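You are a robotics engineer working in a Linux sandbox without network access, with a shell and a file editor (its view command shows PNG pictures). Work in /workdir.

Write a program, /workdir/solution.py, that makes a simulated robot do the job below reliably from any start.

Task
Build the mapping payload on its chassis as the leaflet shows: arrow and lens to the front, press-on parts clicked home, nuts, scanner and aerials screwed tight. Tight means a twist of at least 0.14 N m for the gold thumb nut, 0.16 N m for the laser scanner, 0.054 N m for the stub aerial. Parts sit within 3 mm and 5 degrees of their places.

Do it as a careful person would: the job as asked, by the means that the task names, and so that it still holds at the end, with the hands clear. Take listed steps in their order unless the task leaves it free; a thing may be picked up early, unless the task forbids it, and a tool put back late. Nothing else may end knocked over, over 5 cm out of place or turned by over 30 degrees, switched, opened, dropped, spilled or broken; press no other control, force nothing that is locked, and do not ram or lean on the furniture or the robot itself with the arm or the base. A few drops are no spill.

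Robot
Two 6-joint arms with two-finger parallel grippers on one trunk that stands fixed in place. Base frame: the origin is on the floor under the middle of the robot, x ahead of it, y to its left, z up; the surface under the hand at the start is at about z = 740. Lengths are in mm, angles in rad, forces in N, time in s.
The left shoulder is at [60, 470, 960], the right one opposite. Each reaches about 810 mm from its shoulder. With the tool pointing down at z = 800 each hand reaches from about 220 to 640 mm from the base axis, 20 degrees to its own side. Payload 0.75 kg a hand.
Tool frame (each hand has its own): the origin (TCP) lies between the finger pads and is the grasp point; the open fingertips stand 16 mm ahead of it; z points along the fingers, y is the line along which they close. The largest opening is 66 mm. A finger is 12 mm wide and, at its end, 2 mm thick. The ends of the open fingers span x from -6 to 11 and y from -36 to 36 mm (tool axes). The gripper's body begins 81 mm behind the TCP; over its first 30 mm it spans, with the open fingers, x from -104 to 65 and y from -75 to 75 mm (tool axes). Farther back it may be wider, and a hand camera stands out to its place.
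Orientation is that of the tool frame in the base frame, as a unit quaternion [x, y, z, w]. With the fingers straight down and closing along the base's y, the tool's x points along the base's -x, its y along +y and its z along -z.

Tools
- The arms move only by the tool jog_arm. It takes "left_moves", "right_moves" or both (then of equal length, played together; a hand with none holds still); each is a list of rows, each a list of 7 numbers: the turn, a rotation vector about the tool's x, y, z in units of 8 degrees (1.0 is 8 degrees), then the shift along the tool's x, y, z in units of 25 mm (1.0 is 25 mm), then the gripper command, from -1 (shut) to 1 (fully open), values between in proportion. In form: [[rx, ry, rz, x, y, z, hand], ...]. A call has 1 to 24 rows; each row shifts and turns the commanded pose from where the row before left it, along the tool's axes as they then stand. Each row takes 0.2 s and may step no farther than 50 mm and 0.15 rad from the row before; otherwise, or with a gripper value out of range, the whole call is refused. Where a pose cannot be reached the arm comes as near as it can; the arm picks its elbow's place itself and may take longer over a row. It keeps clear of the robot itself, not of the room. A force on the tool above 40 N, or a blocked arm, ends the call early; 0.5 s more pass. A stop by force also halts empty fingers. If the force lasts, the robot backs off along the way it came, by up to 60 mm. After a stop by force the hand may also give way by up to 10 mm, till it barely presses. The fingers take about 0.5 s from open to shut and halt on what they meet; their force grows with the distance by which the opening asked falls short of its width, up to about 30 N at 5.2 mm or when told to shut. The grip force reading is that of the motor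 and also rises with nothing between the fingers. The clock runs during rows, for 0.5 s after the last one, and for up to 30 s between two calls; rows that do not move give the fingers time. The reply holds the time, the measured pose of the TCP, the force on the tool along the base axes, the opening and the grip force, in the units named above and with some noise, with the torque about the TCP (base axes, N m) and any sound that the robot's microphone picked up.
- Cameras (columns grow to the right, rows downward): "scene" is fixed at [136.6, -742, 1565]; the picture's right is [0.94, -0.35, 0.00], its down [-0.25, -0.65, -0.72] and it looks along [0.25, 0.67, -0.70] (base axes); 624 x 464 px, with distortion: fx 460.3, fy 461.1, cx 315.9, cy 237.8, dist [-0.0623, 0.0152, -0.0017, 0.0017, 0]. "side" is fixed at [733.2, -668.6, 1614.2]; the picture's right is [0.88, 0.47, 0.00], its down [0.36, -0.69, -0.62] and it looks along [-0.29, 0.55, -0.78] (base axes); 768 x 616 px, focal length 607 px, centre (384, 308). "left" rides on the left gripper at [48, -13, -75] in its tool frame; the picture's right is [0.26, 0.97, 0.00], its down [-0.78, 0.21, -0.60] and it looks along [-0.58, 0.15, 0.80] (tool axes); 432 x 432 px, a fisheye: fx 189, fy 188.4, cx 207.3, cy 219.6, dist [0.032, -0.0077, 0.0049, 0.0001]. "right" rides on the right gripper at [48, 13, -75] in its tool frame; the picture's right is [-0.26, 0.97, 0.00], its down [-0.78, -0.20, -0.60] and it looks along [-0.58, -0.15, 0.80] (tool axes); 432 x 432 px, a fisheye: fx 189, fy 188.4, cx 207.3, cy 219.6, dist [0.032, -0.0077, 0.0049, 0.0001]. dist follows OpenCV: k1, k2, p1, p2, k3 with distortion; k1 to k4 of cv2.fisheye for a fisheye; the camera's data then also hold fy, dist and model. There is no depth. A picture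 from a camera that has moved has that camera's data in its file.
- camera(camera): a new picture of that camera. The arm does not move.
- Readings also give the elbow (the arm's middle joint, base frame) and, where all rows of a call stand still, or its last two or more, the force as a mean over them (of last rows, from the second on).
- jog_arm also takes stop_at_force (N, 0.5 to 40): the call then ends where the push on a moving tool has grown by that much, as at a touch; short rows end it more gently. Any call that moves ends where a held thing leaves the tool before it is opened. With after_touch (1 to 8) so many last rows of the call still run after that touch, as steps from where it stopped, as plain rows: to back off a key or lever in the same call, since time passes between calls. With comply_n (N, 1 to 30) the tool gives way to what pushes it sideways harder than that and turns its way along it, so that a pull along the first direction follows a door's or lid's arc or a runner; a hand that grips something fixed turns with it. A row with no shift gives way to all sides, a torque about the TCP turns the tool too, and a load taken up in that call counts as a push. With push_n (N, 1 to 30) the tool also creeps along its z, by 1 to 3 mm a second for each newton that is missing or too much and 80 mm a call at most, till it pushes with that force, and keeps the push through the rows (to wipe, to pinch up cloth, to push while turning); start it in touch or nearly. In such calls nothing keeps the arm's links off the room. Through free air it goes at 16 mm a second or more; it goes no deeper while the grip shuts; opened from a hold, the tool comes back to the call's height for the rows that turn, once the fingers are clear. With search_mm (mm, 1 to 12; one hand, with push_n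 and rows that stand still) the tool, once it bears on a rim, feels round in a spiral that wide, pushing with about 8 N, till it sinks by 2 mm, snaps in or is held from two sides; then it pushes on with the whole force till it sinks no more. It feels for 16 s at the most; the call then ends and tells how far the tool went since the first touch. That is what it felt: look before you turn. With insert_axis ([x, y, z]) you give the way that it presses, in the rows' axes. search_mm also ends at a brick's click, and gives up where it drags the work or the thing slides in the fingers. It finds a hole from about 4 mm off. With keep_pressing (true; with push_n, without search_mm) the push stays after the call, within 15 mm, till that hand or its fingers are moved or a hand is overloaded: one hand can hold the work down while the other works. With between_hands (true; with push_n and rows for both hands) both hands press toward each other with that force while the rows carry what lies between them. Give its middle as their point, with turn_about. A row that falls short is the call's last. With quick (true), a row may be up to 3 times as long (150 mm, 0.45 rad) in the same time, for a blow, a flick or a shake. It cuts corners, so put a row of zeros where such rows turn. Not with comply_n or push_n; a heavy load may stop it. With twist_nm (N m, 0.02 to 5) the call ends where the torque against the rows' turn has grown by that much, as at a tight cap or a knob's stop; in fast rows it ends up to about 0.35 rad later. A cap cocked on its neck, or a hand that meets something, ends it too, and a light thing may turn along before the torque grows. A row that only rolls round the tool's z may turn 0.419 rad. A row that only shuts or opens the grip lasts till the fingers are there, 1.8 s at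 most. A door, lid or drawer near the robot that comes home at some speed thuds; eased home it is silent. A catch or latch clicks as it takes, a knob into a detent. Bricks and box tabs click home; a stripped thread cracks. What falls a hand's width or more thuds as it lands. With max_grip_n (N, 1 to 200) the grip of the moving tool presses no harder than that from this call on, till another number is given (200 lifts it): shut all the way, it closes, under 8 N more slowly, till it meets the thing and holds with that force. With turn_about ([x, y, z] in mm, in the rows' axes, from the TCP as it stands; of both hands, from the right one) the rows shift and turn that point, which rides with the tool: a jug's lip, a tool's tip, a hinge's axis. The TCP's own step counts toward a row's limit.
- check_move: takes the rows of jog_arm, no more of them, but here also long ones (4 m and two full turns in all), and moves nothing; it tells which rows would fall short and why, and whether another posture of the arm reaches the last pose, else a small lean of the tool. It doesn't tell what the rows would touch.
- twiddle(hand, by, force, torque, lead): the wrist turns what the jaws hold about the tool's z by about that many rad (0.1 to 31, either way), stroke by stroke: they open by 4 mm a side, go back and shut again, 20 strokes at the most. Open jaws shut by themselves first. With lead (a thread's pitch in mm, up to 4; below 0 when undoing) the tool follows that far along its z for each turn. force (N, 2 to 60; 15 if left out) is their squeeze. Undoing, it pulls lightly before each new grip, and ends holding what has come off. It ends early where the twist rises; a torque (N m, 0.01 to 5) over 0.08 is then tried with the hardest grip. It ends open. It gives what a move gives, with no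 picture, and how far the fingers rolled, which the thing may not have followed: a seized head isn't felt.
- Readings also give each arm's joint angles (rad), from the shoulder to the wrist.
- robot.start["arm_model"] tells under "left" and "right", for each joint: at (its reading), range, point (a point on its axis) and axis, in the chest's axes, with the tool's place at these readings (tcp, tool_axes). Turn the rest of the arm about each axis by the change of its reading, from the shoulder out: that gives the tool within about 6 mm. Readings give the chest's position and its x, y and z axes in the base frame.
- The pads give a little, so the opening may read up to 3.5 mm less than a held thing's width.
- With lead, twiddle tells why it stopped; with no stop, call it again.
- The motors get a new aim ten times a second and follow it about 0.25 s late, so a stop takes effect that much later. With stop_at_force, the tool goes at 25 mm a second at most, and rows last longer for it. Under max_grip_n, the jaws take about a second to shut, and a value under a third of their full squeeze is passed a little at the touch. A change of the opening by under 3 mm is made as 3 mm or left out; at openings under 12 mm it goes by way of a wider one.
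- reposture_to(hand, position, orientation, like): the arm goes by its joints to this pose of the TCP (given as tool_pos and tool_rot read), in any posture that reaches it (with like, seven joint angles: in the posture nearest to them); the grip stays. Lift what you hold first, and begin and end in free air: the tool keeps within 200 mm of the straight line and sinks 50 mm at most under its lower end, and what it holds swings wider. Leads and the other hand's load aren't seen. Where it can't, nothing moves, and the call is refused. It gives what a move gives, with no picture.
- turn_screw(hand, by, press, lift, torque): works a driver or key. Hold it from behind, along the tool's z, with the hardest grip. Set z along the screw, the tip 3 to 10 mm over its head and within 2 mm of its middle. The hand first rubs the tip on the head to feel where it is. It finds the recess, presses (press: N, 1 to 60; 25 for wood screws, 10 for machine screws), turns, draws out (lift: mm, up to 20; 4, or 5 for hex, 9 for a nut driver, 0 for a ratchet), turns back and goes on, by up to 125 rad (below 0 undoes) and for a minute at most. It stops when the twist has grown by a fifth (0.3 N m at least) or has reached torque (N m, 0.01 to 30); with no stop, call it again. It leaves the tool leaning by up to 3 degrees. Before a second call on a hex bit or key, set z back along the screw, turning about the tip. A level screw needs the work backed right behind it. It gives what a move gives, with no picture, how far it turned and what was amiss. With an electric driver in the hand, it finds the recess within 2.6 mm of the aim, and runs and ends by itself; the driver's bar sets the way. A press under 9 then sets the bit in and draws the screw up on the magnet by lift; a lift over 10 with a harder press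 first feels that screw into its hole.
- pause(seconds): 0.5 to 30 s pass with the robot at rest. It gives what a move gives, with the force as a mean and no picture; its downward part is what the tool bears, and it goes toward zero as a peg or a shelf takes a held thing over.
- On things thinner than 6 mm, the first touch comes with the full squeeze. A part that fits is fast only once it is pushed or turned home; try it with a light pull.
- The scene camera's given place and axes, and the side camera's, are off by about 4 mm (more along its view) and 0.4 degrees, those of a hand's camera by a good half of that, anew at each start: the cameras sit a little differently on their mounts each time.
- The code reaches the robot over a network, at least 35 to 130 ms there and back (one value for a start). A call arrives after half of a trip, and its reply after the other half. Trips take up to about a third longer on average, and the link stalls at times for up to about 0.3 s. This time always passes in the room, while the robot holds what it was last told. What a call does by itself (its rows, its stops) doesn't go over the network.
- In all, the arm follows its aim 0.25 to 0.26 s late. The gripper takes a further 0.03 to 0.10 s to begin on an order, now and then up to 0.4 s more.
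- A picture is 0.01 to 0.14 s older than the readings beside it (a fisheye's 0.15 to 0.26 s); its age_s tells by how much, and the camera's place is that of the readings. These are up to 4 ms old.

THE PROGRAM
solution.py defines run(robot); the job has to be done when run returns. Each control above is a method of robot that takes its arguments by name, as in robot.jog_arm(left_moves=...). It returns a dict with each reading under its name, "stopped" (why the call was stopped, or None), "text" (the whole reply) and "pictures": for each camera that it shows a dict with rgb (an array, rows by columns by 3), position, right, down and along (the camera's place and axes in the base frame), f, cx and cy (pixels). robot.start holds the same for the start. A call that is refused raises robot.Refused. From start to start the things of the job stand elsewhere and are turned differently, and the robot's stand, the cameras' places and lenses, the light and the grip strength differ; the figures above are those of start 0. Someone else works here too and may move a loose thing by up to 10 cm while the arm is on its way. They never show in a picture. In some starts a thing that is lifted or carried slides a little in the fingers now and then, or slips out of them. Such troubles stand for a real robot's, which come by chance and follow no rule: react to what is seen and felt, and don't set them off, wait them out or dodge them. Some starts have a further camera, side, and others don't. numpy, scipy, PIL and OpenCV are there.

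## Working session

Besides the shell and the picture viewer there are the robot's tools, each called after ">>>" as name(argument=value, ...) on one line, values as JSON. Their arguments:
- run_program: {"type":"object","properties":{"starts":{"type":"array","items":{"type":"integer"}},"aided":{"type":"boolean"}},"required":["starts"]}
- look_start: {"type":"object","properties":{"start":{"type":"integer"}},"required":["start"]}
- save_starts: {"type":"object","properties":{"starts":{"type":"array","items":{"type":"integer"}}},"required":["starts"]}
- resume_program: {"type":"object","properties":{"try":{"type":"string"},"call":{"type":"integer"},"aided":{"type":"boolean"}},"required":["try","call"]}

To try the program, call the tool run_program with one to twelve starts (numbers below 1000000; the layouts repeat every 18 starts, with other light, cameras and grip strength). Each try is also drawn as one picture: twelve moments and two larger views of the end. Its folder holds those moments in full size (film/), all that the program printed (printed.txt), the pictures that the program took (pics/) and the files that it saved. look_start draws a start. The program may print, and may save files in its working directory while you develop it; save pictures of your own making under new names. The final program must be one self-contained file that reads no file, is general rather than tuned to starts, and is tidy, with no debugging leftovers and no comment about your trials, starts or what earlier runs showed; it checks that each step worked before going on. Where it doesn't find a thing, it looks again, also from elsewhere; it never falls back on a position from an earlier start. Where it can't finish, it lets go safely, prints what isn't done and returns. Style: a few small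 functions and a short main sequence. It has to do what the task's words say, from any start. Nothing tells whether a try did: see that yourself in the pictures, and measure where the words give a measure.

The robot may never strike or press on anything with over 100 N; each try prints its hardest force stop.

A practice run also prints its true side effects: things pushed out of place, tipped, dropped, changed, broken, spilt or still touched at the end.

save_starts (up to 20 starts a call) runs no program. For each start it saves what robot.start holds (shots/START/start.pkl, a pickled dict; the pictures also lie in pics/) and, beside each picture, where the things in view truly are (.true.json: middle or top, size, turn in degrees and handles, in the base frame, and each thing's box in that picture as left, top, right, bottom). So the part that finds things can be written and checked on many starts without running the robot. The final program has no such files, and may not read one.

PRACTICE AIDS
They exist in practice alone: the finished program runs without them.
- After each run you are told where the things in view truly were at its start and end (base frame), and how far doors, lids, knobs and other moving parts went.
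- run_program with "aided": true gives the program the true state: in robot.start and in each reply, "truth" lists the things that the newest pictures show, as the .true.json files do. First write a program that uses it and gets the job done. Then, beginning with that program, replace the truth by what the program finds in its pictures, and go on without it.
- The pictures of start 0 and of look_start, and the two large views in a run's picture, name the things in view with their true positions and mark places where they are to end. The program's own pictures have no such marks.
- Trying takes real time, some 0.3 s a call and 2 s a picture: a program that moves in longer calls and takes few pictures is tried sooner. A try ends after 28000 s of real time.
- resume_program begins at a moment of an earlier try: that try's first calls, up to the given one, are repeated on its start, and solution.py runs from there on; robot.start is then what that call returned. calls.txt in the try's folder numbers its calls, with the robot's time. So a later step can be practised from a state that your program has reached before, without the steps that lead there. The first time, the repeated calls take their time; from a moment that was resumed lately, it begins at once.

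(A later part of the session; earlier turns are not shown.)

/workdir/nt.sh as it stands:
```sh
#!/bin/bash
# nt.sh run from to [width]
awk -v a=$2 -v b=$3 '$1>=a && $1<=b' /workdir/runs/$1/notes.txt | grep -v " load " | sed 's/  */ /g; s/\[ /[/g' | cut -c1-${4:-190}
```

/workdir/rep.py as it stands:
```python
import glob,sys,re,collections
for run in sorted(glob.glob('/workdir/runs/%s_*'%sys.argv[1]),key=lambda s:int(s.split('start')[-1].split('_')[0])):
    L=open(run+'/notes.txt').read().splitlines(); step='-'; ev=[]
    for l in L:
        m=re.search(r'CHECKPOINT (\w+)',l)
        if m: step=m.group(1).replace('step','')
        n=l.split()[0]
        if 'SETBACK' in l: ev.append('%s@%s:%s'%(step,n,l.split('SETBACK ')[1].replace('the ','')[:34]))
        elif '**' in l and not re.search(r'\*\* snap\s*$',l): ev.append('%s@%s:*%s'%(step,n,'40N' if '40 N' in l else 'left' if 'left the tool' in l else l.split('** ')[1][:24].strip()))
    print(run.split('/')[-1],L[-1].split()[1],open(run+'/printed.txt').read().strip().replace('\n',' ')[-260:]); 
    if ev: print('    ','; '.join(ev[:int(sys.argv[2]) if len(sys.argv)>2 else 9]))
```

```bash
cd /workdir && cat src/i_handle.py src/j_screw.py
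```

```text
# ----------------------------------------------------------------------------
# Taking parts up, setting them down and pressing them home
# ----------------------------------------------------------------------------

LOOSE_FITS = ("deck", "heat sink", "motion sensor", "bridge")
CLICKING = ("damper", "board", "fan", "camera", "drive", "marker")


def grasp(world, thing, hold, slack=14):
    """Shuts the fingers on a part."""
    hand, drawn_in = hold.hand, 2.0 * (thing.kind == "damper")
    grip = hold.grip._replace(pose=hold.grip.pose @ shift(z=-drawn_in))
    park(world, other(world, hand))
    thing.place = thing.place @ min(variants(thing.kind), key=lambda v: norm(difference(thing.pose @ v, hold.part)[3:]))
    hand.opening = min(grip.width + slack, 66)
    clear = carry(thing.pose, thing.shape.points)[:, 2].max() - carry(thing.pose @ grip.pose, TIP)[2]
    travel(world, hand, shift(z=clear + 22) @ thing.pose @ grip.pose)
    if look(world, hand, thing)[0] < 0.3:
        raise Setback(f"the {thing.kind} is not where it was")
    glide(hand, shift(z=12) @ thing.pose @ grip.pose)
    look(world, hand, thing)
    miss = settle(hand, thing.pose @ grip.pose, TIP, (1.3, 1.0))
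    quality = look(world, hand, thing)[0]
    note(world, "at", thing.kind, hand.side, "miss", miss, "q", quality)
    if norm(miss) > 4:
        raise Setback(f"the fingers do not get round the {thing.kind}")
    hand.grip(0)
    if not 0.55 * grip.width - 2 < hand.gap < grip.width + 8:
        raise Setback(f"the fingers missed the {thing.kind}")
    centred = inverse(hand.pose) @ thing.pose
    centred[1:3, 3] -= carry(centred @ grip.pose, TIP)[1], drawn_in
    world.reset(thing, hand.pose @ centred, spread(0.3, 0.3, 1, 1), hand)
    world.loosen(thing, max(drawn_in, 0.8), 4)
    hand.load = thing


def way_out(world, thing):
    """The shortest level shift that gets a part out from under the plate of the chassis."""
    points = carry(inverse(world.chassis.pose) @ thing.pose, thing.shape.skin)
    points = points[points[:, 2] < PLATE_Z - 3, :2]
    shifts = (far * np.array(way) for far in range(0, 90, 5) for way in ((1, 0), (-1, 0), (0, 1), (0, -1)))
    return next((step for step in shifts if not (np.abs(points + step) < (74, 128)).all(1).any()), np.zeros(2))


def take(world, thing, hold):
    """Grips a part and lifts it."""
    hand, aside = hold.hand, way_out(world, thing)
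    grasp(world, thing, hold)
    if aside.any():
        glide(hand, shift(*aside, 2) @ hand.pose, free=False)
    glide(hand, shift(z=30) @ hand.pose)
    quality = look(world, hand, thing)[0]
    note(world, "held", quality, difference(inverse(hold.grip.pose), thing.place) * DEG, "gap", hand.gap, "of", hold.grip.width)
    if quality < 0.18 or norm(carry(thing.place @ hold.grip.pose, TIP) - TIP) > 5.5:
        raise Setback(f"the {thing.kind} lies askew in the fingers")


def bent(hand, point, force):
    """How far the joints give when the tool pushes straight down on a point."""
    return jacobian(hand.side, hand.true_joints, point)[2] * -force / 1000 / STIFFNESS


def bear(hand, point, force, rest=3):
    """Pushes straight down on a point, from where the joints were last led."""
    aim = hand.aimed(hand.goal, hand.way) + bent(hand, point, force)
    hand.send([(hand.aim + aim) / 2] * (rest > 0) + [aim] * max(rest, 1))


def relax(hand):
    """Takes the push off, and leaves the tool where it is."""
    hand.goal, hand.way = hand.joints.copy(), np.zeros(6)
    hand.send(np.linspace(hand.aim, hand.aimed(hand.goal, hand.way), 3)[1:])


def let_go(world, hand, slack=8):
    """Opens the fingers and lifts them off what they held."""
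    relax(hand)
    if hand.load:
        world.reset(hand.load, hand.load.pose, spread(1.5, 1.5, 2, 3))
    hand.load = None
    hand.grip(hand.gap + 2 + slack)
    glide(hand, shift(z=30) @ hand.pose)


def set_down(world, thing, hold):
    """Puts the held part on the table."""
    hand = hold.hand
    travel(world, hand, shift(z=20) @ hold.part @ inverse(thing.place))
    look(world, hand, thing)
    glide(hand, shift(z=6) @ hold.part @ inverse(thing.place))
    glide(hand, shift(z=-1) @ hold.part @ inverse(thing.place), free=False)
    bear(hand, thing.centre, 1.5)
    note(world, "set down", difference(hold.part, thing.pose) * DEG)
    where = thing.pose[:2, 3] - hold.part[:2, 3]
    let_go(world, hand, 12)
    world.reset(thing, shift(*where) @ hold.part, spread(2.5, 0.2, 0.3, 8))
    quality = look(world, hand, thing)[0]
    note(world, "lies", quality, truly(world, thing))
    if quality < 0.4:
        raise Setback(f"the {thing.kind} did not stay as it was put")


def put_aside(world, hand):
    """Puts the held part on an open spot of the table, by whatever grip it is held."""
    thing, arm = hand.load, world.hands.index(hand)
    grip = [Grip(inverse(thing.place), hand.gap, 0)]
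    stations = sorted((Station(world, thing, pose, 12, grip) for pose in rests(world, thing)), key=lambda station: station.cost[arm, 0])
    station = min((station.check() for station in stations[:12]), key=lambda station: station.cost[arm, 0], default=None)
    if station and np.isfinite(station.cost[arm, 0]):
        return set_down(world, thing, station.hold(arm, 0))
    spot = min(free_spots(world, thing)[0], key=lambda spot: abs(norm(spot - SHOULDER[hand.side][:2]) - 380))
    pose = shift(*spot, TABLE_Z) @ turn("z", heading(spot - SHOULDER[hand.side][:2])) @ DOWN @ thing.place
    bottom = min(carry(pose, thing.shape.points)[:, 2].min(), TABLE_Z - TIP[2] - 1)
    return set_down(world, thing, Hold(hand, None, shift(z=TABLE_Z - bottom) @ pose))


def bring(world, thing, goal):
    """Takes a part up by a grip that suits its seat, putting it down to grip it anew if need be."""
    for _ in range(5):
        leg = plan(world, thing, goal)
        note(world, "PLAN", thing.kind, leg.cost, leg.take.hand.side, leg.last, (leg.take.part @ leg.take.grip.pose)[:3, 2], (leg.put.part @ leg.put.grip.pose)[:3, 2], leg.put.part[:3, 3])
        if not np.isfinite(leg.cost):
            break
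        take(world, thing, leg.take)
        if leg.last:
            return leg.put
        set_down(world, thing, leg.put)
    raise Setback(f"there is no way to grip the {thing.kind}")


class Fitting:
    """A held part on its way into its seat on a base. Offsets count outward from the arm, across, and up."""

    def __init__(self, world, thing, base, seat, rim):
        self.world, self.thing, self.base, self.seat, self.hand = world, thing, base, seat, thing.holder
        self.rim, self.top = rim, rim - 0.8
        self.axes = turn("z", heading((base.pose @ seat)[:3, 3] - SHOULDER[self.hand.side]))[:3, :3]

    def tool(self, *offset):
        return shift(*self.axes @ offset) @ self.base.pose @ self.seat @ inverse(self.thing.place)

    @property
    def offset(self):
        return (self.thing.pose - self.base.pose @ self.seat)[:3, 3] @ self.axes

    @property
    def snapped(self):
        return self.world.clicks > 0

    def look(self):
        """Looks at the part and at what it goes on; tells how well the part is seen."""
        qualities = look(self.world, self.hand, *dict.fromkeys([self.world.chassis, self.base, self.thing]))
        note(self.world, "look", *qualities, self.offset, truly(self.world, self.thing))
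        return qualities[-1]

    def lean_on(self, force, *offset, rest=1):
        """Leads the part to an offset while it bears down."""
        goal = self.hand.joints_for(self.tool(*offset))
        self.hand.way = np.where(np.abs(goal - self.hand.goal) > 3e-4, np.sign(goal - self.hand.goal), self.hand.way)
        self.hand.way[1], self.hand.goal = 1, goal
        bear(self.hand, self.thing.pose[:3, 3], force, rest)

    def land(self, *spot):
        """Sets the part on the rim, anew if it comes down wide of the spot; returns the offset it was aimed at."""
        aim = np.array(spot)
        for left in (2, 1, 0):
            glide(self.hand, self.tool(aim[0] - 0.5, aim[1], self.rim + 3))
            aim[1] -= np.clip(self.offset[1] - spot[1], -1, 1) / 2
            glide(self.hand, self.tool(*aim, self.rim - 2), rest=0, free=False)
            self.lean_on(3, *aim, min(self.offset[2], self.rim - 1))
            miss = self.offset[:2] - spot
            note(self.world, "land", miss, self.offset[2] - self.rim)
            if not left or self.snapped or (miss[0] > -1.5 and (abs(miss[1]) < 1.5 or self.offset[2] < self.rim - 1.5)):
                return aim
            aim -= 0.6 * miss.clip(-3, 3)

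    def sweep(self, lane, reach):
        """Sets the part on the rim short of the opening and slides it outward; tells whether it went in."""
        rim, (first, lane) = self.rim, self.land(-reach - 0.5, lane)
        track = [self.offset]
        for ahead in first + np.arange(1, 2 * reach + 4.5):
            self.top = max(self.top, self.offset[2])
            blocked = self.offset[0] < ahead - 4.5 and self.offset[2] < rim - 0.5
            if self.snapped or blocked or self.offset[2] < min(self.top - 2.2, rim) or self.offset[0] > reach:
                break
            self.lean_on(3, ahead, lane, self.offset[2], rest=0)
            track.append(self.offset)
        note(self.world, "sweep", lane, " ".join("(%.1f %.1f %.1f)" % tuple(t) for t in track), self.snapped, blocked)
        return self.snapped or blocked or self.offset[2] < min(self.top - 2.2, rim)

    def sink(self):
        """Follows the part down as far as it goes under a light push; tells whether it is seen to be in."""
        hand = self.hand
        while self.offset[2] > 2.5 and norm(self.offset[:2]) < 6 and not self.snapped:
            height = self.offset[2]
            glide(hand, self.tool(*self.offset[:2], max(height - 8, 1)), rest=0, free=False)
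            bear(hand, self.thing.pose[:3, 3], 3)
            note(self.world, "sink", self.offset, hand.force)
            if self.offset[2] > height - 1:
                break
        hand.goal = hand.joints.copy()
        self.look()
        return self.snapped or (norm(self.offset[:2]) < 4.5 and self.offset[2] < min(self.rim + 0.5, 10))

    def jiggle(self):
        """Moves a loose-fitting part about under a light push till all its pins are in; tells whether they are."""
        for spot in [self.offset[:2], (0, 0), (1.5, 0), (0, 1.5), (-1.5, 0), (0, -1.5), (3, 0), (0, 3), (-3, 0), (0, -3), (0, 0)]:
            self.lean_on(5, *spot, max(self.offset[2] - 1.5, 0))
            note(self.world, "jiggle", self.offset, self.hand.force)
            if self.offset[2] < 1.5:
                break
        return self.offset[2] < 2.2

    def enter(self):
        """Comes near in stages, looking at the part and its base, and feels for the opening lane by lane."""
        travel(self.world, self.hand, self.tool(-6, 0, self.rim + 25))
        self.look()
        lanes = np.array([(0, 3), (1.8, 3), (-1.8, 3), (0.6, 4.5), (-0.6, 4.5), (3.4, 4), (-3.4, 4)])
        for lane, reach in lanes * (0.7 if self.thing.kind == "marker" else 1):
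            glide(self.hand, self.tool(-reach - 3, lane, self.rim + 9))
            self.look()
            if self.sweep(lane, reach) and self.sink() and (self.thing.kind not in LOOSE_FITS or self.jiggle()):
                return
            glide(self.hand, self.tool(*self.offset[:2], self.rim + 12), rest=0, free=False)
        raise Setback(f"the {self.thing.kind} does not go in")


def force_home(world, hand, point, most, clicks):
    """Pushes down on a point harder and harder, till the count of clicks is reached."""
    start = hand.pose
    for force in range(6, most + 1, 3):
        if world.clicks >= clicks or hand.stopped or norm(hand.force) > 33:
            break
        bear(hand, point, force)
        note(world, "push", force, difference(start, hand.pose)[:3], hand.force, world.clicks, (hand.stopped or "")[:60])


def pokes(thing, spot):
    """Tool poses that set the lowest corner of the shut fingertips on a spot of a part."""
    out = [Grip(shift(*spot) @ turn("z", azimuth) @ turn("y", lean) @ DOWN @ shift(*-TIP + [np.clip(lean / 3, -4.6, 4.6), 0, 0]), 0, 0)
           for azimuth in ALL_ROUND for lean in range(-60, 61, 5)]
    return clear_of(out, thing.shape.skin[thing.shape.skin[:, 2] > spot[2] + 1], 0, 2.5)


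def push_on(world, thing, most, clicks):
    """Presses on the middle of a part with the shut fingertips, if they can get at it."""
    spot = (500 - thing.shape.cast(np.array([0.1, 0.1, 500]), -UP[None])[0][0]) * UP
    station = Station(world, thing, thing.pose, 0, pokes(thing, spot)).check()
    if not np.isfinite(station.cost.min()):
        return
    hand, grip = station.hold(*lowest(station.cost))[:2]
    park(world, other(world, hand))
    hand.opening = 0
    travel(world, hand, shift(z=20) @ thing.pose @ grip.pose)
    look(world, hand, thing)
    settle(hand, shift(z=3) @ thing.pose @ grip.pose, TIP, (1.2, 2.0))
    glide(hand, shift(z=-1) @ thing.pose @ grip.pose, rest=0, free=False)
    force_home(world, hand, carry(thing.pose, spot), most, clicks)
    relax(hand)
    glide(hand, shift(z=25) @ hand.pose)
# ----------------------------------------------------------------------------
# Screwing: strokes about the upright axis of the thread, with the tool leaning as need be
# ----------------------------------------------------------------------------

Thread = collections.namedtuple("Thread", "pitch turns beyond twist squeeze")
THREADS = {"nut": Thread(0.8, 6, 0.3, 0.14, 200), "scanner": Thread(1.27, 3, 0.12, 0.16, 14), "aerial": Thread(0.7, 3, 0.3, 0.054, 200)}


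def about(point, degrees):
    return shift(*point) @ turn("z", degrees) @ shift(*-point)


def swing(hand, tool, pivot, start, end, push=None):
    """Turns a tool pose about an upright axis from one angle to another."""
    angles = start + (end - start) * eased(int(abs(end - start) / 7.4) + (4 if abs(end - start) > 15 else 2))
    path = np.array([hand.joints_for(about(pivot, angle) @ tool) for angle in angles])
    if np.abs(np.diff([hand.joints, *path], axis=0)).max() > 1:
        raise Setback(f"the {hand.side} wrist cannot turn that far")
    hand.lead(path, 0, push)


def twist(hand):
    """The torque against a clockwise turn about the upright, as the wrist feels it."""
    return hand.torque @ hand.pose[:3, 2] / hand.pose[2, 2]


def regrip(fitting, hold, angle, width, looking):
    """Opens the fingers, takes them back by an angle and shuts them on the part again."""
    world, thing, hand = fitting.world, fitting.thing, fitting.hand
    hand.anchor()
    hand.grip(width + 10)
    swing(hand, thing.pose @ hold.grip.pose, thing.pose[:3, 3], -angle, 0)
    world.doubt[thing.slot, thing.slot] += spread(0, 0.3, 0, 0)
    if looking and fitting.look() < 0.2:
        raise Setback(f"the {thing.kind} has left its thread")
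    for slack in (1.5, 2.5, 2.5, 3.5):
        note(world, "regrip", carry(hand.pose, TIP) - carry(thing.pose @ hold.grip.pose, TIP))
        if norm(carry(hand.pose, TIP) - carry(thing.pose @ hold.grip.pose, TIP)) < slack:
            break
        glide(hand, thing.pose @ hold.grip.pose)
    else:
        raise Setback(f"the fingers do not get round the {thing.kind}")
    hand.grip(0, max_grip_n=THREADS[thing.kind].squeeze)
    if abs(hand.gap - width) > 4:
        raise Setback(f"the fingers missed the {thing.kind}")


def stroke(fitting, most, easy):
    """Turns the part by up to most degrees; near the end of the thread bit by bit, feeling for the twist to rise.

    Returns the angle, and how often the twist was enough. The twists of easy running are added to easy."""
    thing, hand, thread = fitting.thing, fitting.hand, THREADS[fitting.thing.kind]
    tool, pivot, angle, firm = hand.pose, thing.pose[:3, 3], 0.0, 0
    hand.goal, push = hand.joints, bent(hand, pivot, 3 if thing.turns < 1 else 2)
    while angle < most - 4 and not (angle and hand.stopped):
        running = 360 * (thread.turns - thing.turns) - 20
        step = min(max(running, 13), most - angle)
        swing(hand, tool, pivot, -angle, -angle - step, push)
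        angle, thing.turns = angle + step, thing.turns + step / 360
        note(fitting.world, "stroke", thing.turns, "twist", twist(hand), twist(hand) - np.median(easy), difference(about(pivot, -angle) @ tool, hand.pose) * DEG, hand.force, hand.gap)
        if running > 13:
            easy.append(twist(hand))
        elif twist(hand) - np.median(easy) > 1.15 * thread.twist:
            firm, most = firm + 1, min(most, angle + 39)
    if hand.stopped and (running > 13 or norm(hand.force) > 30):
        raise Setback(f"the {hand.side} arm was held up")
    return angle, firm


def screw(fitting, hold):
    """Turns a part that stands on its thread, stroke by stroke, till it is tight and the pads slip on it."""
    world, thing, hand, thread = fitting.world, fitting.thing, fitting.hand, THREADS[fitting.thing.kind]
    world.attach(thing, fitting.base, shift(z=fitting.offset[2]) @ fitting.seat, spread(0.3, 1.0, 0.5, 0.1))
    hand.load, width, easy, firm = None, hand.gap, [0.05], 0
    for count in itertools.count():
        angle, felt = stroke(fitting, hold.stroke, easy)
        firm += felt
        if thing.turns > thread.turns + (thread.beyond if firm > 2 else 2.5):
            break
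        thing.place = shift(z=-np.clip(fitting.offset[2], 0, thread.pitch * angle / 360)) @ thing.place
        regrip(fitting, hold, angle, width, count % 2 == 0)
    hand.anchor()
    hand.grip(width + 10, max_grip_n=200)
    let_go(world, hand, 0)
    if fitting.look() < 0.2 or fitting.offset[2] > (3 if firm > 2 else 1.5):
        thing.turns = thread.turns - 1
        raise Setback(f"the {thing.kind} does not get tight")
```

```bash
cd /workdir && cat src/k_job.py src/e_world.py
```

```text
# ----------------------------------------------------------------------------
# The job: each part, what it goes on, its seat there, and how far above the seat it meets the rim
# ----------------------------------------------------------------------------

Step = collections.namedtuple("Step", "kind base seat rim")
JOB = (
    [Step("damper", "chassis", shift(x, y, PLATE_Z), 6) for x, y in DAMPER_PINS]
    + [Step("deck", "chassis", shift(z=PLATE_Z + 17), 5.8),
       Step("board", "deck", shift(z=3.3), 4.6),
       Step("heat sink", "board", shift(z=9.5), 6.7),
       Step("fan", "heat sink", shift(z=14), 4),
       Step("camera", "deck", shift(0, -78, 3.3), 4.5),
       Step("motion sensor", "deck", shift(0, 79, 3.3), 4.5),
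       Step("bridge", "deck", shift(z=3.3), 58.6)]
    + [Step("nut", "bridge", shift(0, y, 46), 13) for y in DECK_STUDS]
    + [Step("scanner", "bridge", shift(z=46), 7.5),
       Step("drive", "chassis", shift(-54, 0, PLATE_Z), 11.7)]
    + [Step("marker", "chassis", shift(x, y, PLATE_Z + height), 6) for x, y, height in POSTS]
    + [Step("aerial", "chassis", shift(x, y, PLATE_Z + 3.7), 7.3) for x, y in AERIAL_STUDS])


def misfit(fitting):
    """How far the released part is seen to be off its seat at the worst, sideways and upward."""
    thing, seat = fitting.thing, fitting.base.pose @ fitting.seat
    points = thing.shape.points * ([1, 1, 1] if SYMMETRY.get(thing.kind, 360) else [0, 0, 1])
    misses = carry(thing.pose, points) - carry(seat, points)
    note(fitting.world, "misfit", norm(misses[:, :2]).max(), misses[:, 2].max(), truly(fitting.world, thing))
    return norm(misses[:, :2]).max(), misses[:, 2].max()


def press(fitting):
    """Presses a part that is in its opening home, lets go, and sees to it that it sits."""
    world, thing, hand = fitting.world, fitting.thing, fitting.hand
    clicking, rolling = thing.kind in CLICKING, thing.kind == "marker"
    force_home(world, hand, thing.pose[:3, 3], 24 if rolling else 15 * clicking, 1)
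    if rolling and not fitting.snapped:
        raise Setback(f"the {thing.kind} does not click")
    let_go(world, hand)
    seen = fitting.look()
    across, up = misfit(fitting)
    if not (clicking and fitting.snapped) and (seen < 0.25 or across > 4.5 or (up > 6 and not clicking)):
        raise Setback(f"the {thing.kind} is not on its seat")
    if clicking and not fitting.snapped:
        push_on(world, thing, 33, 1)
    for part in reversed([part for part in world.built if part.kind in CLICKING]):
        if world.clicks < 0:
            push_on(world, part, 24, 0)
    if clicking and not fitting.snapped:
        raise Setback(f"the {thing.kind} is not yet home")


def in_opening(thing, seat, rim):
    """Whether a part already stands in its opening, the right way round."""
    misses = np.array([difference(seat @ variant, thing.pose) for variant in variants(thing.kind)])
    return norm(misses[0, :2]) < 3.5 and -3 < misses[0, 2] < min(rim, 9) and norm(misses[:, 3:]).min() < 0.2


def install(world, thing, step):
    base = next(part for part in world.things if part.kind == step.base)
    locate(world, thing)
    goal = (Turning if step.kind in THREADS else Station)(world, thing, base.pose @ step.seat, 8).check()
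    placed = step.kind not in LOOSE_FITS and in_opening(thing, goal.pose, step.rim)
    hold = goal.hold(*lowest(goal.cost)) if placed else bring(world, thing, goal)
    if placed:
        grasp(world, thing, hold, 8)
    fitting = Fitting(world, thing, base, step.seat @ inverse(goal.pose) @ hold.part, step.rim)
    if not placed:
        thing.turns = 0.0
        fitting.enter()
    if step.kind in THREADS:
        screw(fitting, hold)
    else:
        press(fitting)
    world.attach(thing, base, fitting.seat, spread(0.5, 0.6, 0.4, 0.4))
    world.built.append(thing)
    fitting.look()


def recover(world):
    """Frees both hands: what they hold goes back on the table."""
    for hand in world.hands:
        for _ in range(3):
            with contextlib.suppress(Setback):
                if not hand.load and hand.opening == 0 and hand.gap > 1.5:
                    hand.grip(hand.gap + 12, max_grip_n=200)
                if not parked(hand):
                    glide(hand, shift(z=np.clip(950 - hand.pose[2, 3], 0, 70)) @ hand.pose, free=False)
                if hand.load:
                    look(world, hand, hand.load)
                    put_aside(world, hand)
                break


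def seat_on_chassis(kind):
    step = next(step for step in JOB if step.kind == kind)
    return step.seat if step.base == "chassis" else seat_on_chassis(step.base) @ step.seat


def hemmed_in(world, thing):
    """Whether a low part lies behind the chassis, where the hands will not get at it past the payload."""
    x, y, z = carry(inverse(world.chassis.pose), thing.centre)
    return not thing.lost and thing.kind in GRIPS and thing.kind != "damper" and x > 70 and abs(y) < 150 and z < 20


def make_room(world):
    """Brings the parts that are hard to get at behind the chassis to open spots, before the payload makes that worse."""
    for thing in world.things * 2:
        try:
            if hemmed_in(world, thing):
                locate(world, thing)
                leg = plan(world, thing, Station(world, thing, world.chassis.pose @ seat_on_chassis(thing.kind), 8), direct=False)
                note(world, "PLAN room", thing.kind, leg.cost, leg.take.hand.side, (leg.take.part @ leg.take.grip.pose)[:3, 2], leg.put.part[:3, 3])
                if 8 < leg.cost < np.inf:
                    take(world, thing, leg.take)
                    set_down(world, thing, leg.put)
        except Setback as setback:
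            note(world, "SETBACK", setback)
            thing.setbacks += 1
            recover(world)


def build(world, step):
    """Builds one part in, with several tries; tells whether that worked."""
    seat = (next(part for part in world.things if part.kind == step.base).pose @ step.seat)[:3, 3]
    for hand in world.hands:
        hand.clicks = 0
    for _ in range(8):
        loose = [part for part in world.things if part.kind == step.kind and part not in world.built]
        thing = min(loose, key=lambda part: norm(part.centre - seat) + 200 * (part.setbacks // 3))
        try:
            install(world, thing, step)
            return True
        except Setback as setback:
            note(world, "SETBACK", setback)
            thing.setbacks += 1
            recover(world)
    return False


def run(robot):
    world, left = World(robot), list(JOB)
    try:
        get_bearings(world)
        make_room(world)
        while left and build(world, left[0]):
            left.pop(0)
    except Setback as setback:
        print(f"Stopped: {setback}.")
    recover(world)
    for hand in world.hands:
        with contextlib.suppress(Setback):
            park(world, hand)
    print("Not built in: " + ", ".join(step.kind for step in left) + "." if left else "The payload is built.")
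# ----------------------------------------------------------------------------
# What the robot believes: one Kalman filter over the arms' errors and all poses
# ----------------------------------------------------------------------------

OFFSETS, GIVE, STRAY, CAMERA = slice(0, 6), slice(6, 12), slice(12, 18), slice(18, 24)
STRAY_SPREAD = np.array([0.001, 0.0012, 0.0015, 0.003, 0.003, 0.003])
ARM_SPREAD = np.r_[[0.015, 0.015, 0.02, 0.04, 0.035, 0.04], [0, 0.001, 0.002, 0.008, 0.008, 0], STRAY_SPREAD, [2.2] * 3, [0.004] * 3]
CHANCE = np.random.default_rng(1).normal(size=(1500, 6))


def spread(across, height, tilt, yaw):
    """The covariance of a pose from its errors in mm and degrees."""
    return np.diag([across, across, height, *np.radians([tilt, tilt, yaw])]) ** 2


def both(rotation):
    return np.kron(np.eye(2), rotation[:3, :3])


def lever(arm):
    """Carries a small motion from one point of a body to another, arm away."""
    out = np.eye(6)
    out[:3, 3:] = np.cross(np.eye(3), arm).T
    return out


class Thing:
    """Something on the table, or in a hand; then its place is kept in the tool frame."""

    def __init__(self, kind, slot):
        self.kind, self.place, self.slot = kind, shift(400, 0, TABLE_Z), slot
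        self.holder, self.lost, self.setbacks, self.turns = None, True, 0, 0.0

    @property
    def shape(self):
        return squashed_damper(max(round(self.holder.gap), 9)) if self.holder and self.kind == "damper" else SHAPES[self.kind]

    @property
    def pose(self):
        return self.holder.pose @ self.place if self.holder else self.place

    @property
    def centre(self):
        return carry(self.pose, self.shape.centre)


class Hand(Arm):
    """An arm with what the pictures have shown of its errors."""

    def __init__(self, robot, side, slot):
        self.slot, self.errors, self.load = slot, np.zeros(24), None
        super().__init__(robot, side)
        self.seen_at = self.joints.copy()

    def error(self, joints):
        return self.errors[OFFSETS] + self.errors[GIVE] * weight_torques(self.side, joints) + self.errors[STRAY]

    def read(self, reply):
        super().read(reply)
        self.known = None

    def send(self, aims, **options):
        gap = self.gap
        super().send(aims, **options)
        if self.load and self.gap < min(1.5, gap / 2):
            thing = self.load
            thing.place, thing.holder, thing.lost, self.load = thing.pose, None, True, None
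            raise Setback(f"the {thing.kind} slipped out of the fingers")

    @property
    def true_joints(self):
        return self.joints + self.error(self.joints)

    @property
    def pose(self):
        if self.known is None:
            self.known = tool_pose(self.side, self.true_joints)
        return self.known

    def joints_for(self, pose):
        joints = solve(self.side, pose)
        return joints - self.error(joints)


def located(picture, scene, index, doubt):
    """Fits a thing of the scene to the picture within its doubt: pose, quality, and the weighted edge equations."""
    shape, guess = scene[index]
    edges = Edges(picture, scene, index, 120)
    if len(edges.points) < 10:
        return guess, 0.0, None, None
    points, _, normals, gain = edges.placed(guess)
    slope = np.c_[gain, np.cross(points - guess[:3, 3], gain)]
    blur = np.sqrt(((slope @ doubt) * slope).sum(1).mean())
    starts = [guess]
    if blur > 2:
        steps = CHANCE[:int(min(40 * blur ** 2, 1500))] @ np.linalg.cholesky(doubt).T
        moved = points[:, None] + steps[:, :3] + np.cross(steps[:, 3:], (points - guess[:3, 3])[:, None])
        pixels = picture.project(moved)
        rises = sum(picture.colours(pixels, image) * normals[:, None, k:k + 1] for k, image in enumerate(picture.slopes))
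        starts += [nudged(guess, steps[k]) for k in np.argsort(-edges.likeness(rises).mean(0))[:3]]
    fits = [settled(picture, scene, index, start, doubt, blur > 1) for start in starts]
    return max(fits, key=lambda fit: fit[1])


def settled(picture, scene, index, pose, doubt, wide):
    shape, guess = scene[index]
    pull, scene = np.linalg.inv(doubt), list(scene)
    for reach, widths in [(6, (3, 2, 1.4)), (3, (1.4, 1, 0.7)), (2, (0.7, 0.6))][0 if wide else 1:]:
        scene[index] = shape, pose
        edges = Edges(picture, scene, index, int(np.clip(6 * shape.radius, 150, 450)))
        if len(edges.points) < 10:
            return pose, 0.0, None, None
        points, pixels, normals, gain = edges.placed(pose)
        places, weights = edges.search(pixels, normals, reach)
        slope, step = np.c_[gain, np.cross(points - pose[:3, 3], gain)], np.zeros(6)
        for width in np.repeat(widths, 2):
            offsets, trust = matched(places, weights, slope @ step, width)
            weight = trust / (width ** 2 + (0.25 * norm(gain)) ** 2) / 3
            firm = (slope.T * weight) @ slope
            step = np.linalg.solve(firm + pull, (slope.T * weight) @ offsets + pull @ difference(pose, guess))
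        pose = nudged(pose, step)
    return pose, trust.mean(), firm, (slope.T * weight) @ (offsets - slope @ step)


class World:
    def __init__(self, robot):
        self.robot, self.things, self.built, self.table = robot, [], [], None
        self.hands = [Hand(robot, side, slice(24 * i, 24 * i + 24)) for i, side in enumerate(SHOULDER)]
        self.doubt = np.diag(np.tile(ARM_SPREAD, 2) ** 2 + 1e-14)
        self.chassis, self.whims = self.add("chassis"), np.random.default_rng(2)

    def add(self, kind):
        """A further thing, which has yet to be found."""
        self.things.append(Thing(kind, slice(len(self.doubt), len(self.doubt) + 6)))
        self.doubt = np.pad(self.doubt, (0, 6))
        return self.things[-1]

    def reset(self, thing, pose, doubt, holder=None):
        """Starts anew with a thing at this pose in the base frame, on its own or held."""
        frame = inverse(holder.pose) if holder else np.eye(4)
        thing.place, thing.holder, thing.lost = frame @ pose, holder, False
        self.doubt[thing.slot], self.doubt[:, thing.slot] = 0, 0
        self.doubt[thing.slot, thing.slot] = both(frame) @ doubt @ both(frame).T

    def attach(self, thing, base, seat, doubt):
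        """Fixes a thing at its seat on another, so that what is seen of one tells of both."""
        self.reset(thing, base.pose @ seat, doubt)
        link = lever(thing.pose[:3, 3] - base.pose[:3, 3])
        shared = link @ self.doubt[base.slot]
        self.doubt[thing.slot] += shared
        self.doubt[:, thing.slot] += shared.T
        self.doubt[thing.slot, thing.slot] += shared[:, base.slot] @ link.T

    def loosen(self, thing, slide, swivel):
        """Allows for a held part having slid (mm) and swivelled (degrees) between the pads."""
        link = lever(thing.place[:3, 3] - PAD)
        self.doubt[thing.slot, thing.slot] += link @ np.diag([slide, 0.1 * slide, slide, *np.radians(swivel * np.array([0.25, 1, 0.25]))]) ** 2 @ link.T

    def between(self, thing, base):
        """The covariance of a thing's pose as against another's."""
        slope = self.thing_slope(thing) - lever(thing.pose[:3, 3] - base.pose[:3, 3]) @ self.thing_slope(base)
        return slope @ self.doubt @ slope.T

    def hand_slope(self, hand, point):
        """How a point that rides on a hand moves with the filter's state."""
        slope = np.zeros((6, len(self.doubt)))
        joints = jacobian(hand.side, hand.true_joints, point)
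        slope[:, hand.slot][:, :18] = np.c_[joints, joints * weight_torques(hand.side, hand.joints), joints]
        return slope

    def thing_slope(self, thing):
        slope = self.hand_slope(thing.holder, thing.pose[:3, 3]) if thing.holder else np.zeros((6, len(self.doubt)))
        slope[:, thing.slot] = both(thing.holder.pose) if thing.holder else np.eye(6)
        return slope

    def camera_slope(self, hand, point):
        slope = self.hand_slope(hand, point)
        slope[:, hand.slot][:, CAMERA] = lever(point - self.camera_pose(hand)[:3, 3]) @ both(hand.pose)
        return slope

    @staticmethod
    def camera_pose(hand):
        return hand.pose @ nudged(MOUNT[hand.side], hand.errors[CAMERA])

    def forget_stray(self):
        """The play in the joints is drawn anew as they move."""
        for hand in self.hands:
            kept = np.exp(-np.abs(hand.joints - hand.seen_at).max() / 0.3 - 0.01)
            slots = np.arange(len(self.doubt))[hand.slot][STRAY]
            self.doubt[slots] *= kept
            self.doubt[:, slots] *= kept
            self.doubt[slots, slots] += (1 - kept ** 2) * STRAY_SPREAD ** 2
            hand.errors[STRAY] *= kept
            hand.seen_at, hand.known = hand.joints.copy(), None

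    def shoot(self, hand):
        reply = self.robot.camera(camera=hand.side)
        picture = Picture(reply["pictures"][hand.side])
        hand.listen(reply)
        hand.joints = solve(hand.side, picture.pose @ inverse(MOUNT[hand.side]))
        self.forget_stray()
        picture.hand, picture.pose = hand, self.camera_pose(hand)
        picture.balance(self.scene(hand))
        picture.moment = [(each.joints.copy(), each.gap) for each in self.hands]
        return picture

    @contextlib.contextmanager
    def recalled(self, picture):
        """For a while, the hands are thought to be where they were when a picture was taken."""
        def place(moment):
            for hand, (joints, gap) in zip(self.hands, moment):
                hand.joints, hand.gap = joints, gap
            self.forget_stray()

        now = [(hand.joints, hand.gap) for hand in self.hands]
        place(picture.moment)
        picture.pose = self.camera_pose(picture.hand)
        yield
        place(now)

    @property
    def clicks(self):
        """The parts that have snapped home since the step began, less those that popped out."""
        return sum(hand.clicks for hand in self.hands)

    @property
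    def known(self):
        return [thing for thing in self.things if not thing.lost]

    def scene(self, hand):
        """The things that are known, then the looking hand's fingers, then the other hand."""
        other = self.hands[hand is self.hands[0]]
        return ([(thing.shape, thing.pose) for thing in self.known]
                + [(fingers_shape(round(hand.gap * 2) / 2), hand.pose), (hand_shape(other.side, round(other.gap)), other.pose)])

    def fit(self, picture, thing, start=None, learn=True):
        """Finds a thing (None: the fingers) near where it is believed to be, or near start, and learns from it. Returns the quality."""
        hand, scene = picture.hand, self.scene(picture.hand)
        picture.pose = self.camera_pose(hand)
        index = self.known.index(thing) if thing else len(scene) - 2
        shape, pose = scene[index]
        slope = (self.thing_slope(thing) if thing else self.hand_slope(hand, pose[:3, 3])) - self.camera_slope(hand, pose[:3, 3])
        sight = carry(pose, shape.centre) - picture.pose[:3, 3]
        floor = spread(0.12, 0.12, 9 / shape.radius, 7 / shape.radius)
        floor[:3, :3] += np.outer(sight, sight) * ((0.1 + 0.001 * norm(sight)) / shape.radius) ** 2
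        if start is None:
            found = located(picture, scene, index, slope @ self.doubt @ slope.T + floor)
        else:
            scene[index] = shape, start
            found = located(picture, scene, index, spread(7, 7, 2.5, 3))
        fitted, quality, firm, rest = found
        if not learn or quality < (0.18 if thing and thing.holder else 0.3):
            return quality
        sizes, axes = np.linalg.eigh(firm + 1e-6 * np.eye(6))
        root = (axes * np.sqrt(sizes)).T
        self.update(root @ slope, root @ difference(pose, fitted) + axes.T @ rest / np.sqrt(sizes), np.eye(6) + root @ floor @ root.T)
        return quality

    def fit_load(self, picture, thing):
        """Fits a held part, far from its last place in the fingers if it suits the picture better there."""
        self.loosen(thing, 0.8, 2)
        kept, near = self.doubt.copy(), self.fit(picture, thing, learn=False)
        self.loosen(thing, 4, 12)
        far = self.fit(picture, thing, learn=False)
        note(self, "load", near, far)
        if far < near + 0.06:
            self.doubt = kept
        return self.fit(picture, thing)

    def update(self, slope, miss, noise):
        """A Kalman step; a measure far from what was expected counts for less."""
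        expected = slope @ self.doubt @ slope.T
        self.surprise = miss @ np.linalg.solve(expected + noise, miss)
        gain = np.linalg.solve(expected + noise * max(1, self.surprise / 12), slope @ self.doubt).T
        change = gain @ miss
        self.doubt -= gain @ slope @ self.doubt
        self.doubt = (self.doubt + self.doubt.T) / 2
        for hand in self.hands:
            hand.errors += change[hand.slot]
            hand.known = None
        for thing in self.things:
            thing.place = nudged(thing.place, change[thing.slot])
```

```bash
cd /workdir && cat e11.py; ls runs | tail -8
```

```text
def experiment(rb):
    w=World(rb); rb.world=w; h=w.hands[1]; park(w,w.hands[0]); rng=np.random.default_rng(0)
    def rep(aim):
        pose=tool_pose('right',aim)
        h.read(rb.reposture_to(hand='right',position=pose[:3,3].tolist(),orientation=Rotation.from_matrix(pose[:3,:3]).as_quat().tolist(),like=np.insert(aim*h.signs,2,0).tolist())); h.aim=aim.copy()
    def repto(T):
        g=h.joints_for(T); start=h.joints; h.way=np.where(np.abs(g-h.joints)>1e-4,np.sign(g-h.joints),h.way); h.goal=g; rep(h.aimed(g,h.way)); h.learn(start)
    def one(T,rest=1): h.goal=h.joints; h.lead([h.joints_for(T)],rest)
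    up=lambda z:shift(z=z)@T
    S={'now':lambda:(glide(h,up(8),rest=0),glide(h,T)),
       'g14':lambda:(glide(h,up(14),rest=0),glide(h,T)),
       'one12':lambda:(one(up(12),0),one(T)),
       'rep12':lambda:(repto(up(12)),repto(T)),
       'rep7':lambda:(repto(up(7)),repto(T)),
       'direct':lambda:(repto(shift(*rng.normal(size=3)*[1.5,1.5,4])@T),glide(h,T)),
       'repdirect':lambda:(repto(shift(*rng.normal(size=3)*[1.5,1.5,4])@T),repto(T))}
    for e,s in ((0.5,0.98),(0.65,0.92),(0.9,0.8)):
        T=tool_pose('right',np.array([0.70,s,e,0.1,2.7-s-e,0.3])); T[2,3]=max(T[2,3],900); travel(w,h,up(20)); out={k:[] for k in S}
        for k in range(12):
            for name,f in S.items():
                h.anchor(); f(); out[name].append(h.pose[:3,3]-T[:3,3])
        print('elbow %.2f'%h.joints[2],' | '.join('%s %.1f %.1f(%+.1f)'%(k,np.sqrt((np.array(o)[:,:2]**2).sum(1).mean()),np.sqrt((np.array(o)[:,2]**2).mean()),np.array(o)[:,2].mean()) for k,o in out.items()))
034_start70
034_start73
034_start75
035_start67
035_start70
036_start70
037_start58
037_start70
```

```bash
cd /workdir && python3 rep.py 034 | cut -c1-260
```

```text
034_start58 2755s setbacks [('deck', 1), ('scanner', 1), ('aerial', 1), ('nut', 1)] clicks 0 cpu 129
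     4@367:*left; 4@367:deck slipped out of fingers; 12@1036:fingers do not get round nut; 13@1226:fingers do not get round scanner; 17@1511:fingers do not get round aerial
034_start59 2521s setbacks [('nut', 1)] clicks 0 cpu 120
     11@865:fingers do not get round nut
034_start61 2672s setbacks [('damper', 1), ('damper', 1)] clicks 0 cpu 124
     1@193:damper lies askew in fingers; 2@266:damper lies askew in fingers
034_start62 2560s setbacks [('damper', 1), ('nut', 1)] clicks 0 cpu 130
     0@160:damper lies askew in fingers; 12@1017:nut is not where it was
034_start65 1589s                          ~~~~^^^^^^^^^^^^^^^^^^^^   File "solution.py", line 970, in fit     index = self.known.index(thing) if thing else len(scene) - 2             ~~~~~~~~~~~~~~~~^^^^^^^ ValueError: <<run_path>.Thing object at 0x7f1d20c437
     12@938:*left; 12@938:nut slipped out of fingers; 12@972:*40N; 12@972:right arm was held up; 12@978:*40N; 12@982:*40N; 12@986:*40N; 12@997:nut is not where it was; 12@1028:*None stopped in row 10 (
034_start66 2811s setbacks [('heat sink', 2), ('drive', 1), ('damper', 1), ('nut', 1)] clicks 0 cpu 144
     0@192:damper lies askew in fingers; 6@514:*left; 6@514:heat sink slipped out of fingers; 6@543:*left; 6@543:heat sink slipped out of fingers; 11@800:*left; 11@800:nut slipped out of fingers; 14@1391:*left; 14@1391:drive slipped out of fingers
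034_start67 2285s setbacks [] clicks 0 cpu 109
034_start68 2635s setbacks [('aerial', 1), ('damper', 1)] clicks 0 cpu 123
     2@222:damper lies askew in fingers; 17@1359:aerial has left its thread
034_start69 2634s setbacks [('aerial', 1), ('damper', 1), ('marker', 1)] clicks 0 cpu 125
     2@278:damper is not where it was; 15@1232:fingers do not get round marker; 18@1643:aerial does not get tight
034_start70 3058s FAILED at 17 aerial setbacks [('scanner', 3), ('aerial', 6), ('aerial', 2), ('nut', 1), ('nut', 2)] clicks 0 cpu 143
     7@645:*pop; 11@983:fingers do not get round nut; 12@1186:fingers do not get round nut; 12@1234:fingers do not get round nut; 13@1449:fingers do not get round scanner; 13@1467:fingers do not get round scanner; 13@1485:fingers do not get round scanner; 17@1
034_start73 2670s setbacks [('deck', 2), ('camera', 1)] clicks 0 cpu 130
     4@355:left arm was held up; 4@356:*None stopped in row 8 (l; 4@359:*None stopped in row 6 (l; 4@360:*None stopped in row 7 (l; 4@363:*None stopped in row 6 (l; 4@364:*None stopped in row 6 (l; 4@382:there is no way to grip deck; 8@599:fingers do not get r
034_start75 3062s setbacks [('deck', 1), ('aerial', 1), ('nut', 1), ('marker', 1)] clicks 0 cpu 140
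     4@376:*left; 4@376:deck slipped out of fingers; 12@1158:fingers do not get round nut; 15@1530:marker does not click; 17@1737:fingers do not get round aerial
```

```bash
cd /workdir && cat runs/037_start58/printed.txt runs/037_start70/printed.txt runs/036_start70/printed.txt | cut -c1-300; ./nt.sh 034_start73 340 384 200 | head -60
```

```text
elbow 0.50 now 0.7 1.8(+0.2) | g14 0.9 1.6(+0.5) | one12 1.0 1.1(-0.3) | rep12 0.6 1.4(-0.6) | rep7 0.7 1.3(-1.0) | direct 1.3 2.8(+0.4) | repdirect 1.0 1.8(+0.4)
elbow 0.66 now 0.8 2.6(-0.3) | g14 1.0 2.1(-0.1) | one12 1.1 3.1(+0.4) | rep12 0.7 2.3(-0.2) | rep7 0.7 2.7(+0.7) | direct 1.0 2.2(-0.3) | repdirect 1.1 2.7(+0.6)
elbow 0.90 now 0.7 1.9(-0.5) | g14 1.0 1.0(-0.7) | one12 1.0 1.3(+0.0) | rep12 0.8 1.3(+1.1) | rep7 0.9 0.8(+0.6) | direct 1.2 2.0(+0.2) | repdirect 0.9 1.3(+0.1)
elbow 0.51 now 1.0 3.4(-1.4) | g14 0.8 2.3(-0.7) | one12 1.1 2.1(-0.7) | rep12 0.8 1.9(+0.5) | rep7 0.7 4.1(-2.3) | direct 1.0 6.1(+0.8) | repdirect 1.4 3.5(+0.9)
elbow 0.65 now 1.2 4.6(-2.2) | g14 1.4 4.8(-2.2) | one12 1.8 6.0(-3.6) | rep12 0.9 3.3(-1.5) | rep7 0.7 2.9(-0.1) | direct 1.3 4.8(-0.1) | repdirect 0.9 3.5(-0.2)
elbow 0.90 now 1.3 2.4(-1.5) | g14 1.3 1.8(-0.6) | one12 1.5 2.3(+0.3) | rep12 0.9 2.3(+1.8) | rep7 0.9 1.3(+0.8) | direct 1.4 2.1(-0.1) | repdirect 1.0 1.2(+0.4)
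[0.7  0.99 0.31 0.1  1.37 0.31]
rep same -33 -35 -45 -45 -45 -46 -47 -47 -47 -47 -47 -47 -48 -48
rep tiny -48 -48 -48 -48 -48 -48 -49 -49 -49 -49 -49 -49 -49 -49
rep elbow 15 -6 12 18 10 15 20 30 15 -13 -24 31 8 12
rep waist 20 -20 12 20 -23 39 36 11 -6 -14 -34 25 9 9
jog same -2 -4 -4 -4 -6 -6 -6 -6 -7 -7 -8 -8 -8 -8
jog 0.01mm -9 -9 -9 -9 -9 -9 -9 -9 -9 -9 -9 -9 -10 -10
jog 0.3mm 33 13 27 34 34 -18 -22 -22 -23 -24 -15 -14 -15 -15
jog 2mm 12 22 26 9 -34 -24 -23 -2 -8 -27 -7 -8 -2 31
jog 20mm -30 -29 -85 -10 21 5 16 59 70 82 52 76 104 47
jog 20mm+tiny -29 0 19 21 39 -55 39 93 49 73 83 94 102 63
jog 20mm+zeros 39 18 47 -16 -27 32 -29 0 -79 -25 -5 -104 -31 0
jog elbow 53 36 26 -9 -70 0 2 16 39 28 34 -71 18 48
352 536s at deck left miss [-0.01 -0.78 1.95] q 0.53
355 542s SETBACK the left arm was held up
356 544s ** None stopped in row 8 (left hand): the arm was blocked; the commanded pose is now the measured one
359 548s ** None stopped in row 6 (left hand): the arm was blocked; the commanded pose is now the measured one
360 550s ** None stopped in row 7 (left hand): the arm was blocked; the commanded pose is now the measured one
363 553s ** None stopped in row 6 (left hand): the arm was blocked; the commanded pose is now the measured one
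364 555s ** None stopped in row 6 (left hand): the arm was blocked; the commanded pose is now the measured one
371 566s set down [0.06 -2.74 2.32 -0.81 -0.07 0.14]
375 570s lies 0.21 TRUE [296 53 771] d[4 84 0] yaw 48(-108) tilt 0(0) foot 740
382 580s inspect deck 0.50 TRUE [296 53 771] d[-8 44 -11] yaw 48(24) tilt 0(165) foot 740
382 580s PLAN deck inf left True [0.65 0.5 0.56] [0.01 0.82 -0.57] [502.65 -52.68 783.01]
382 580s SETBACK there is no way to grip the deck
```

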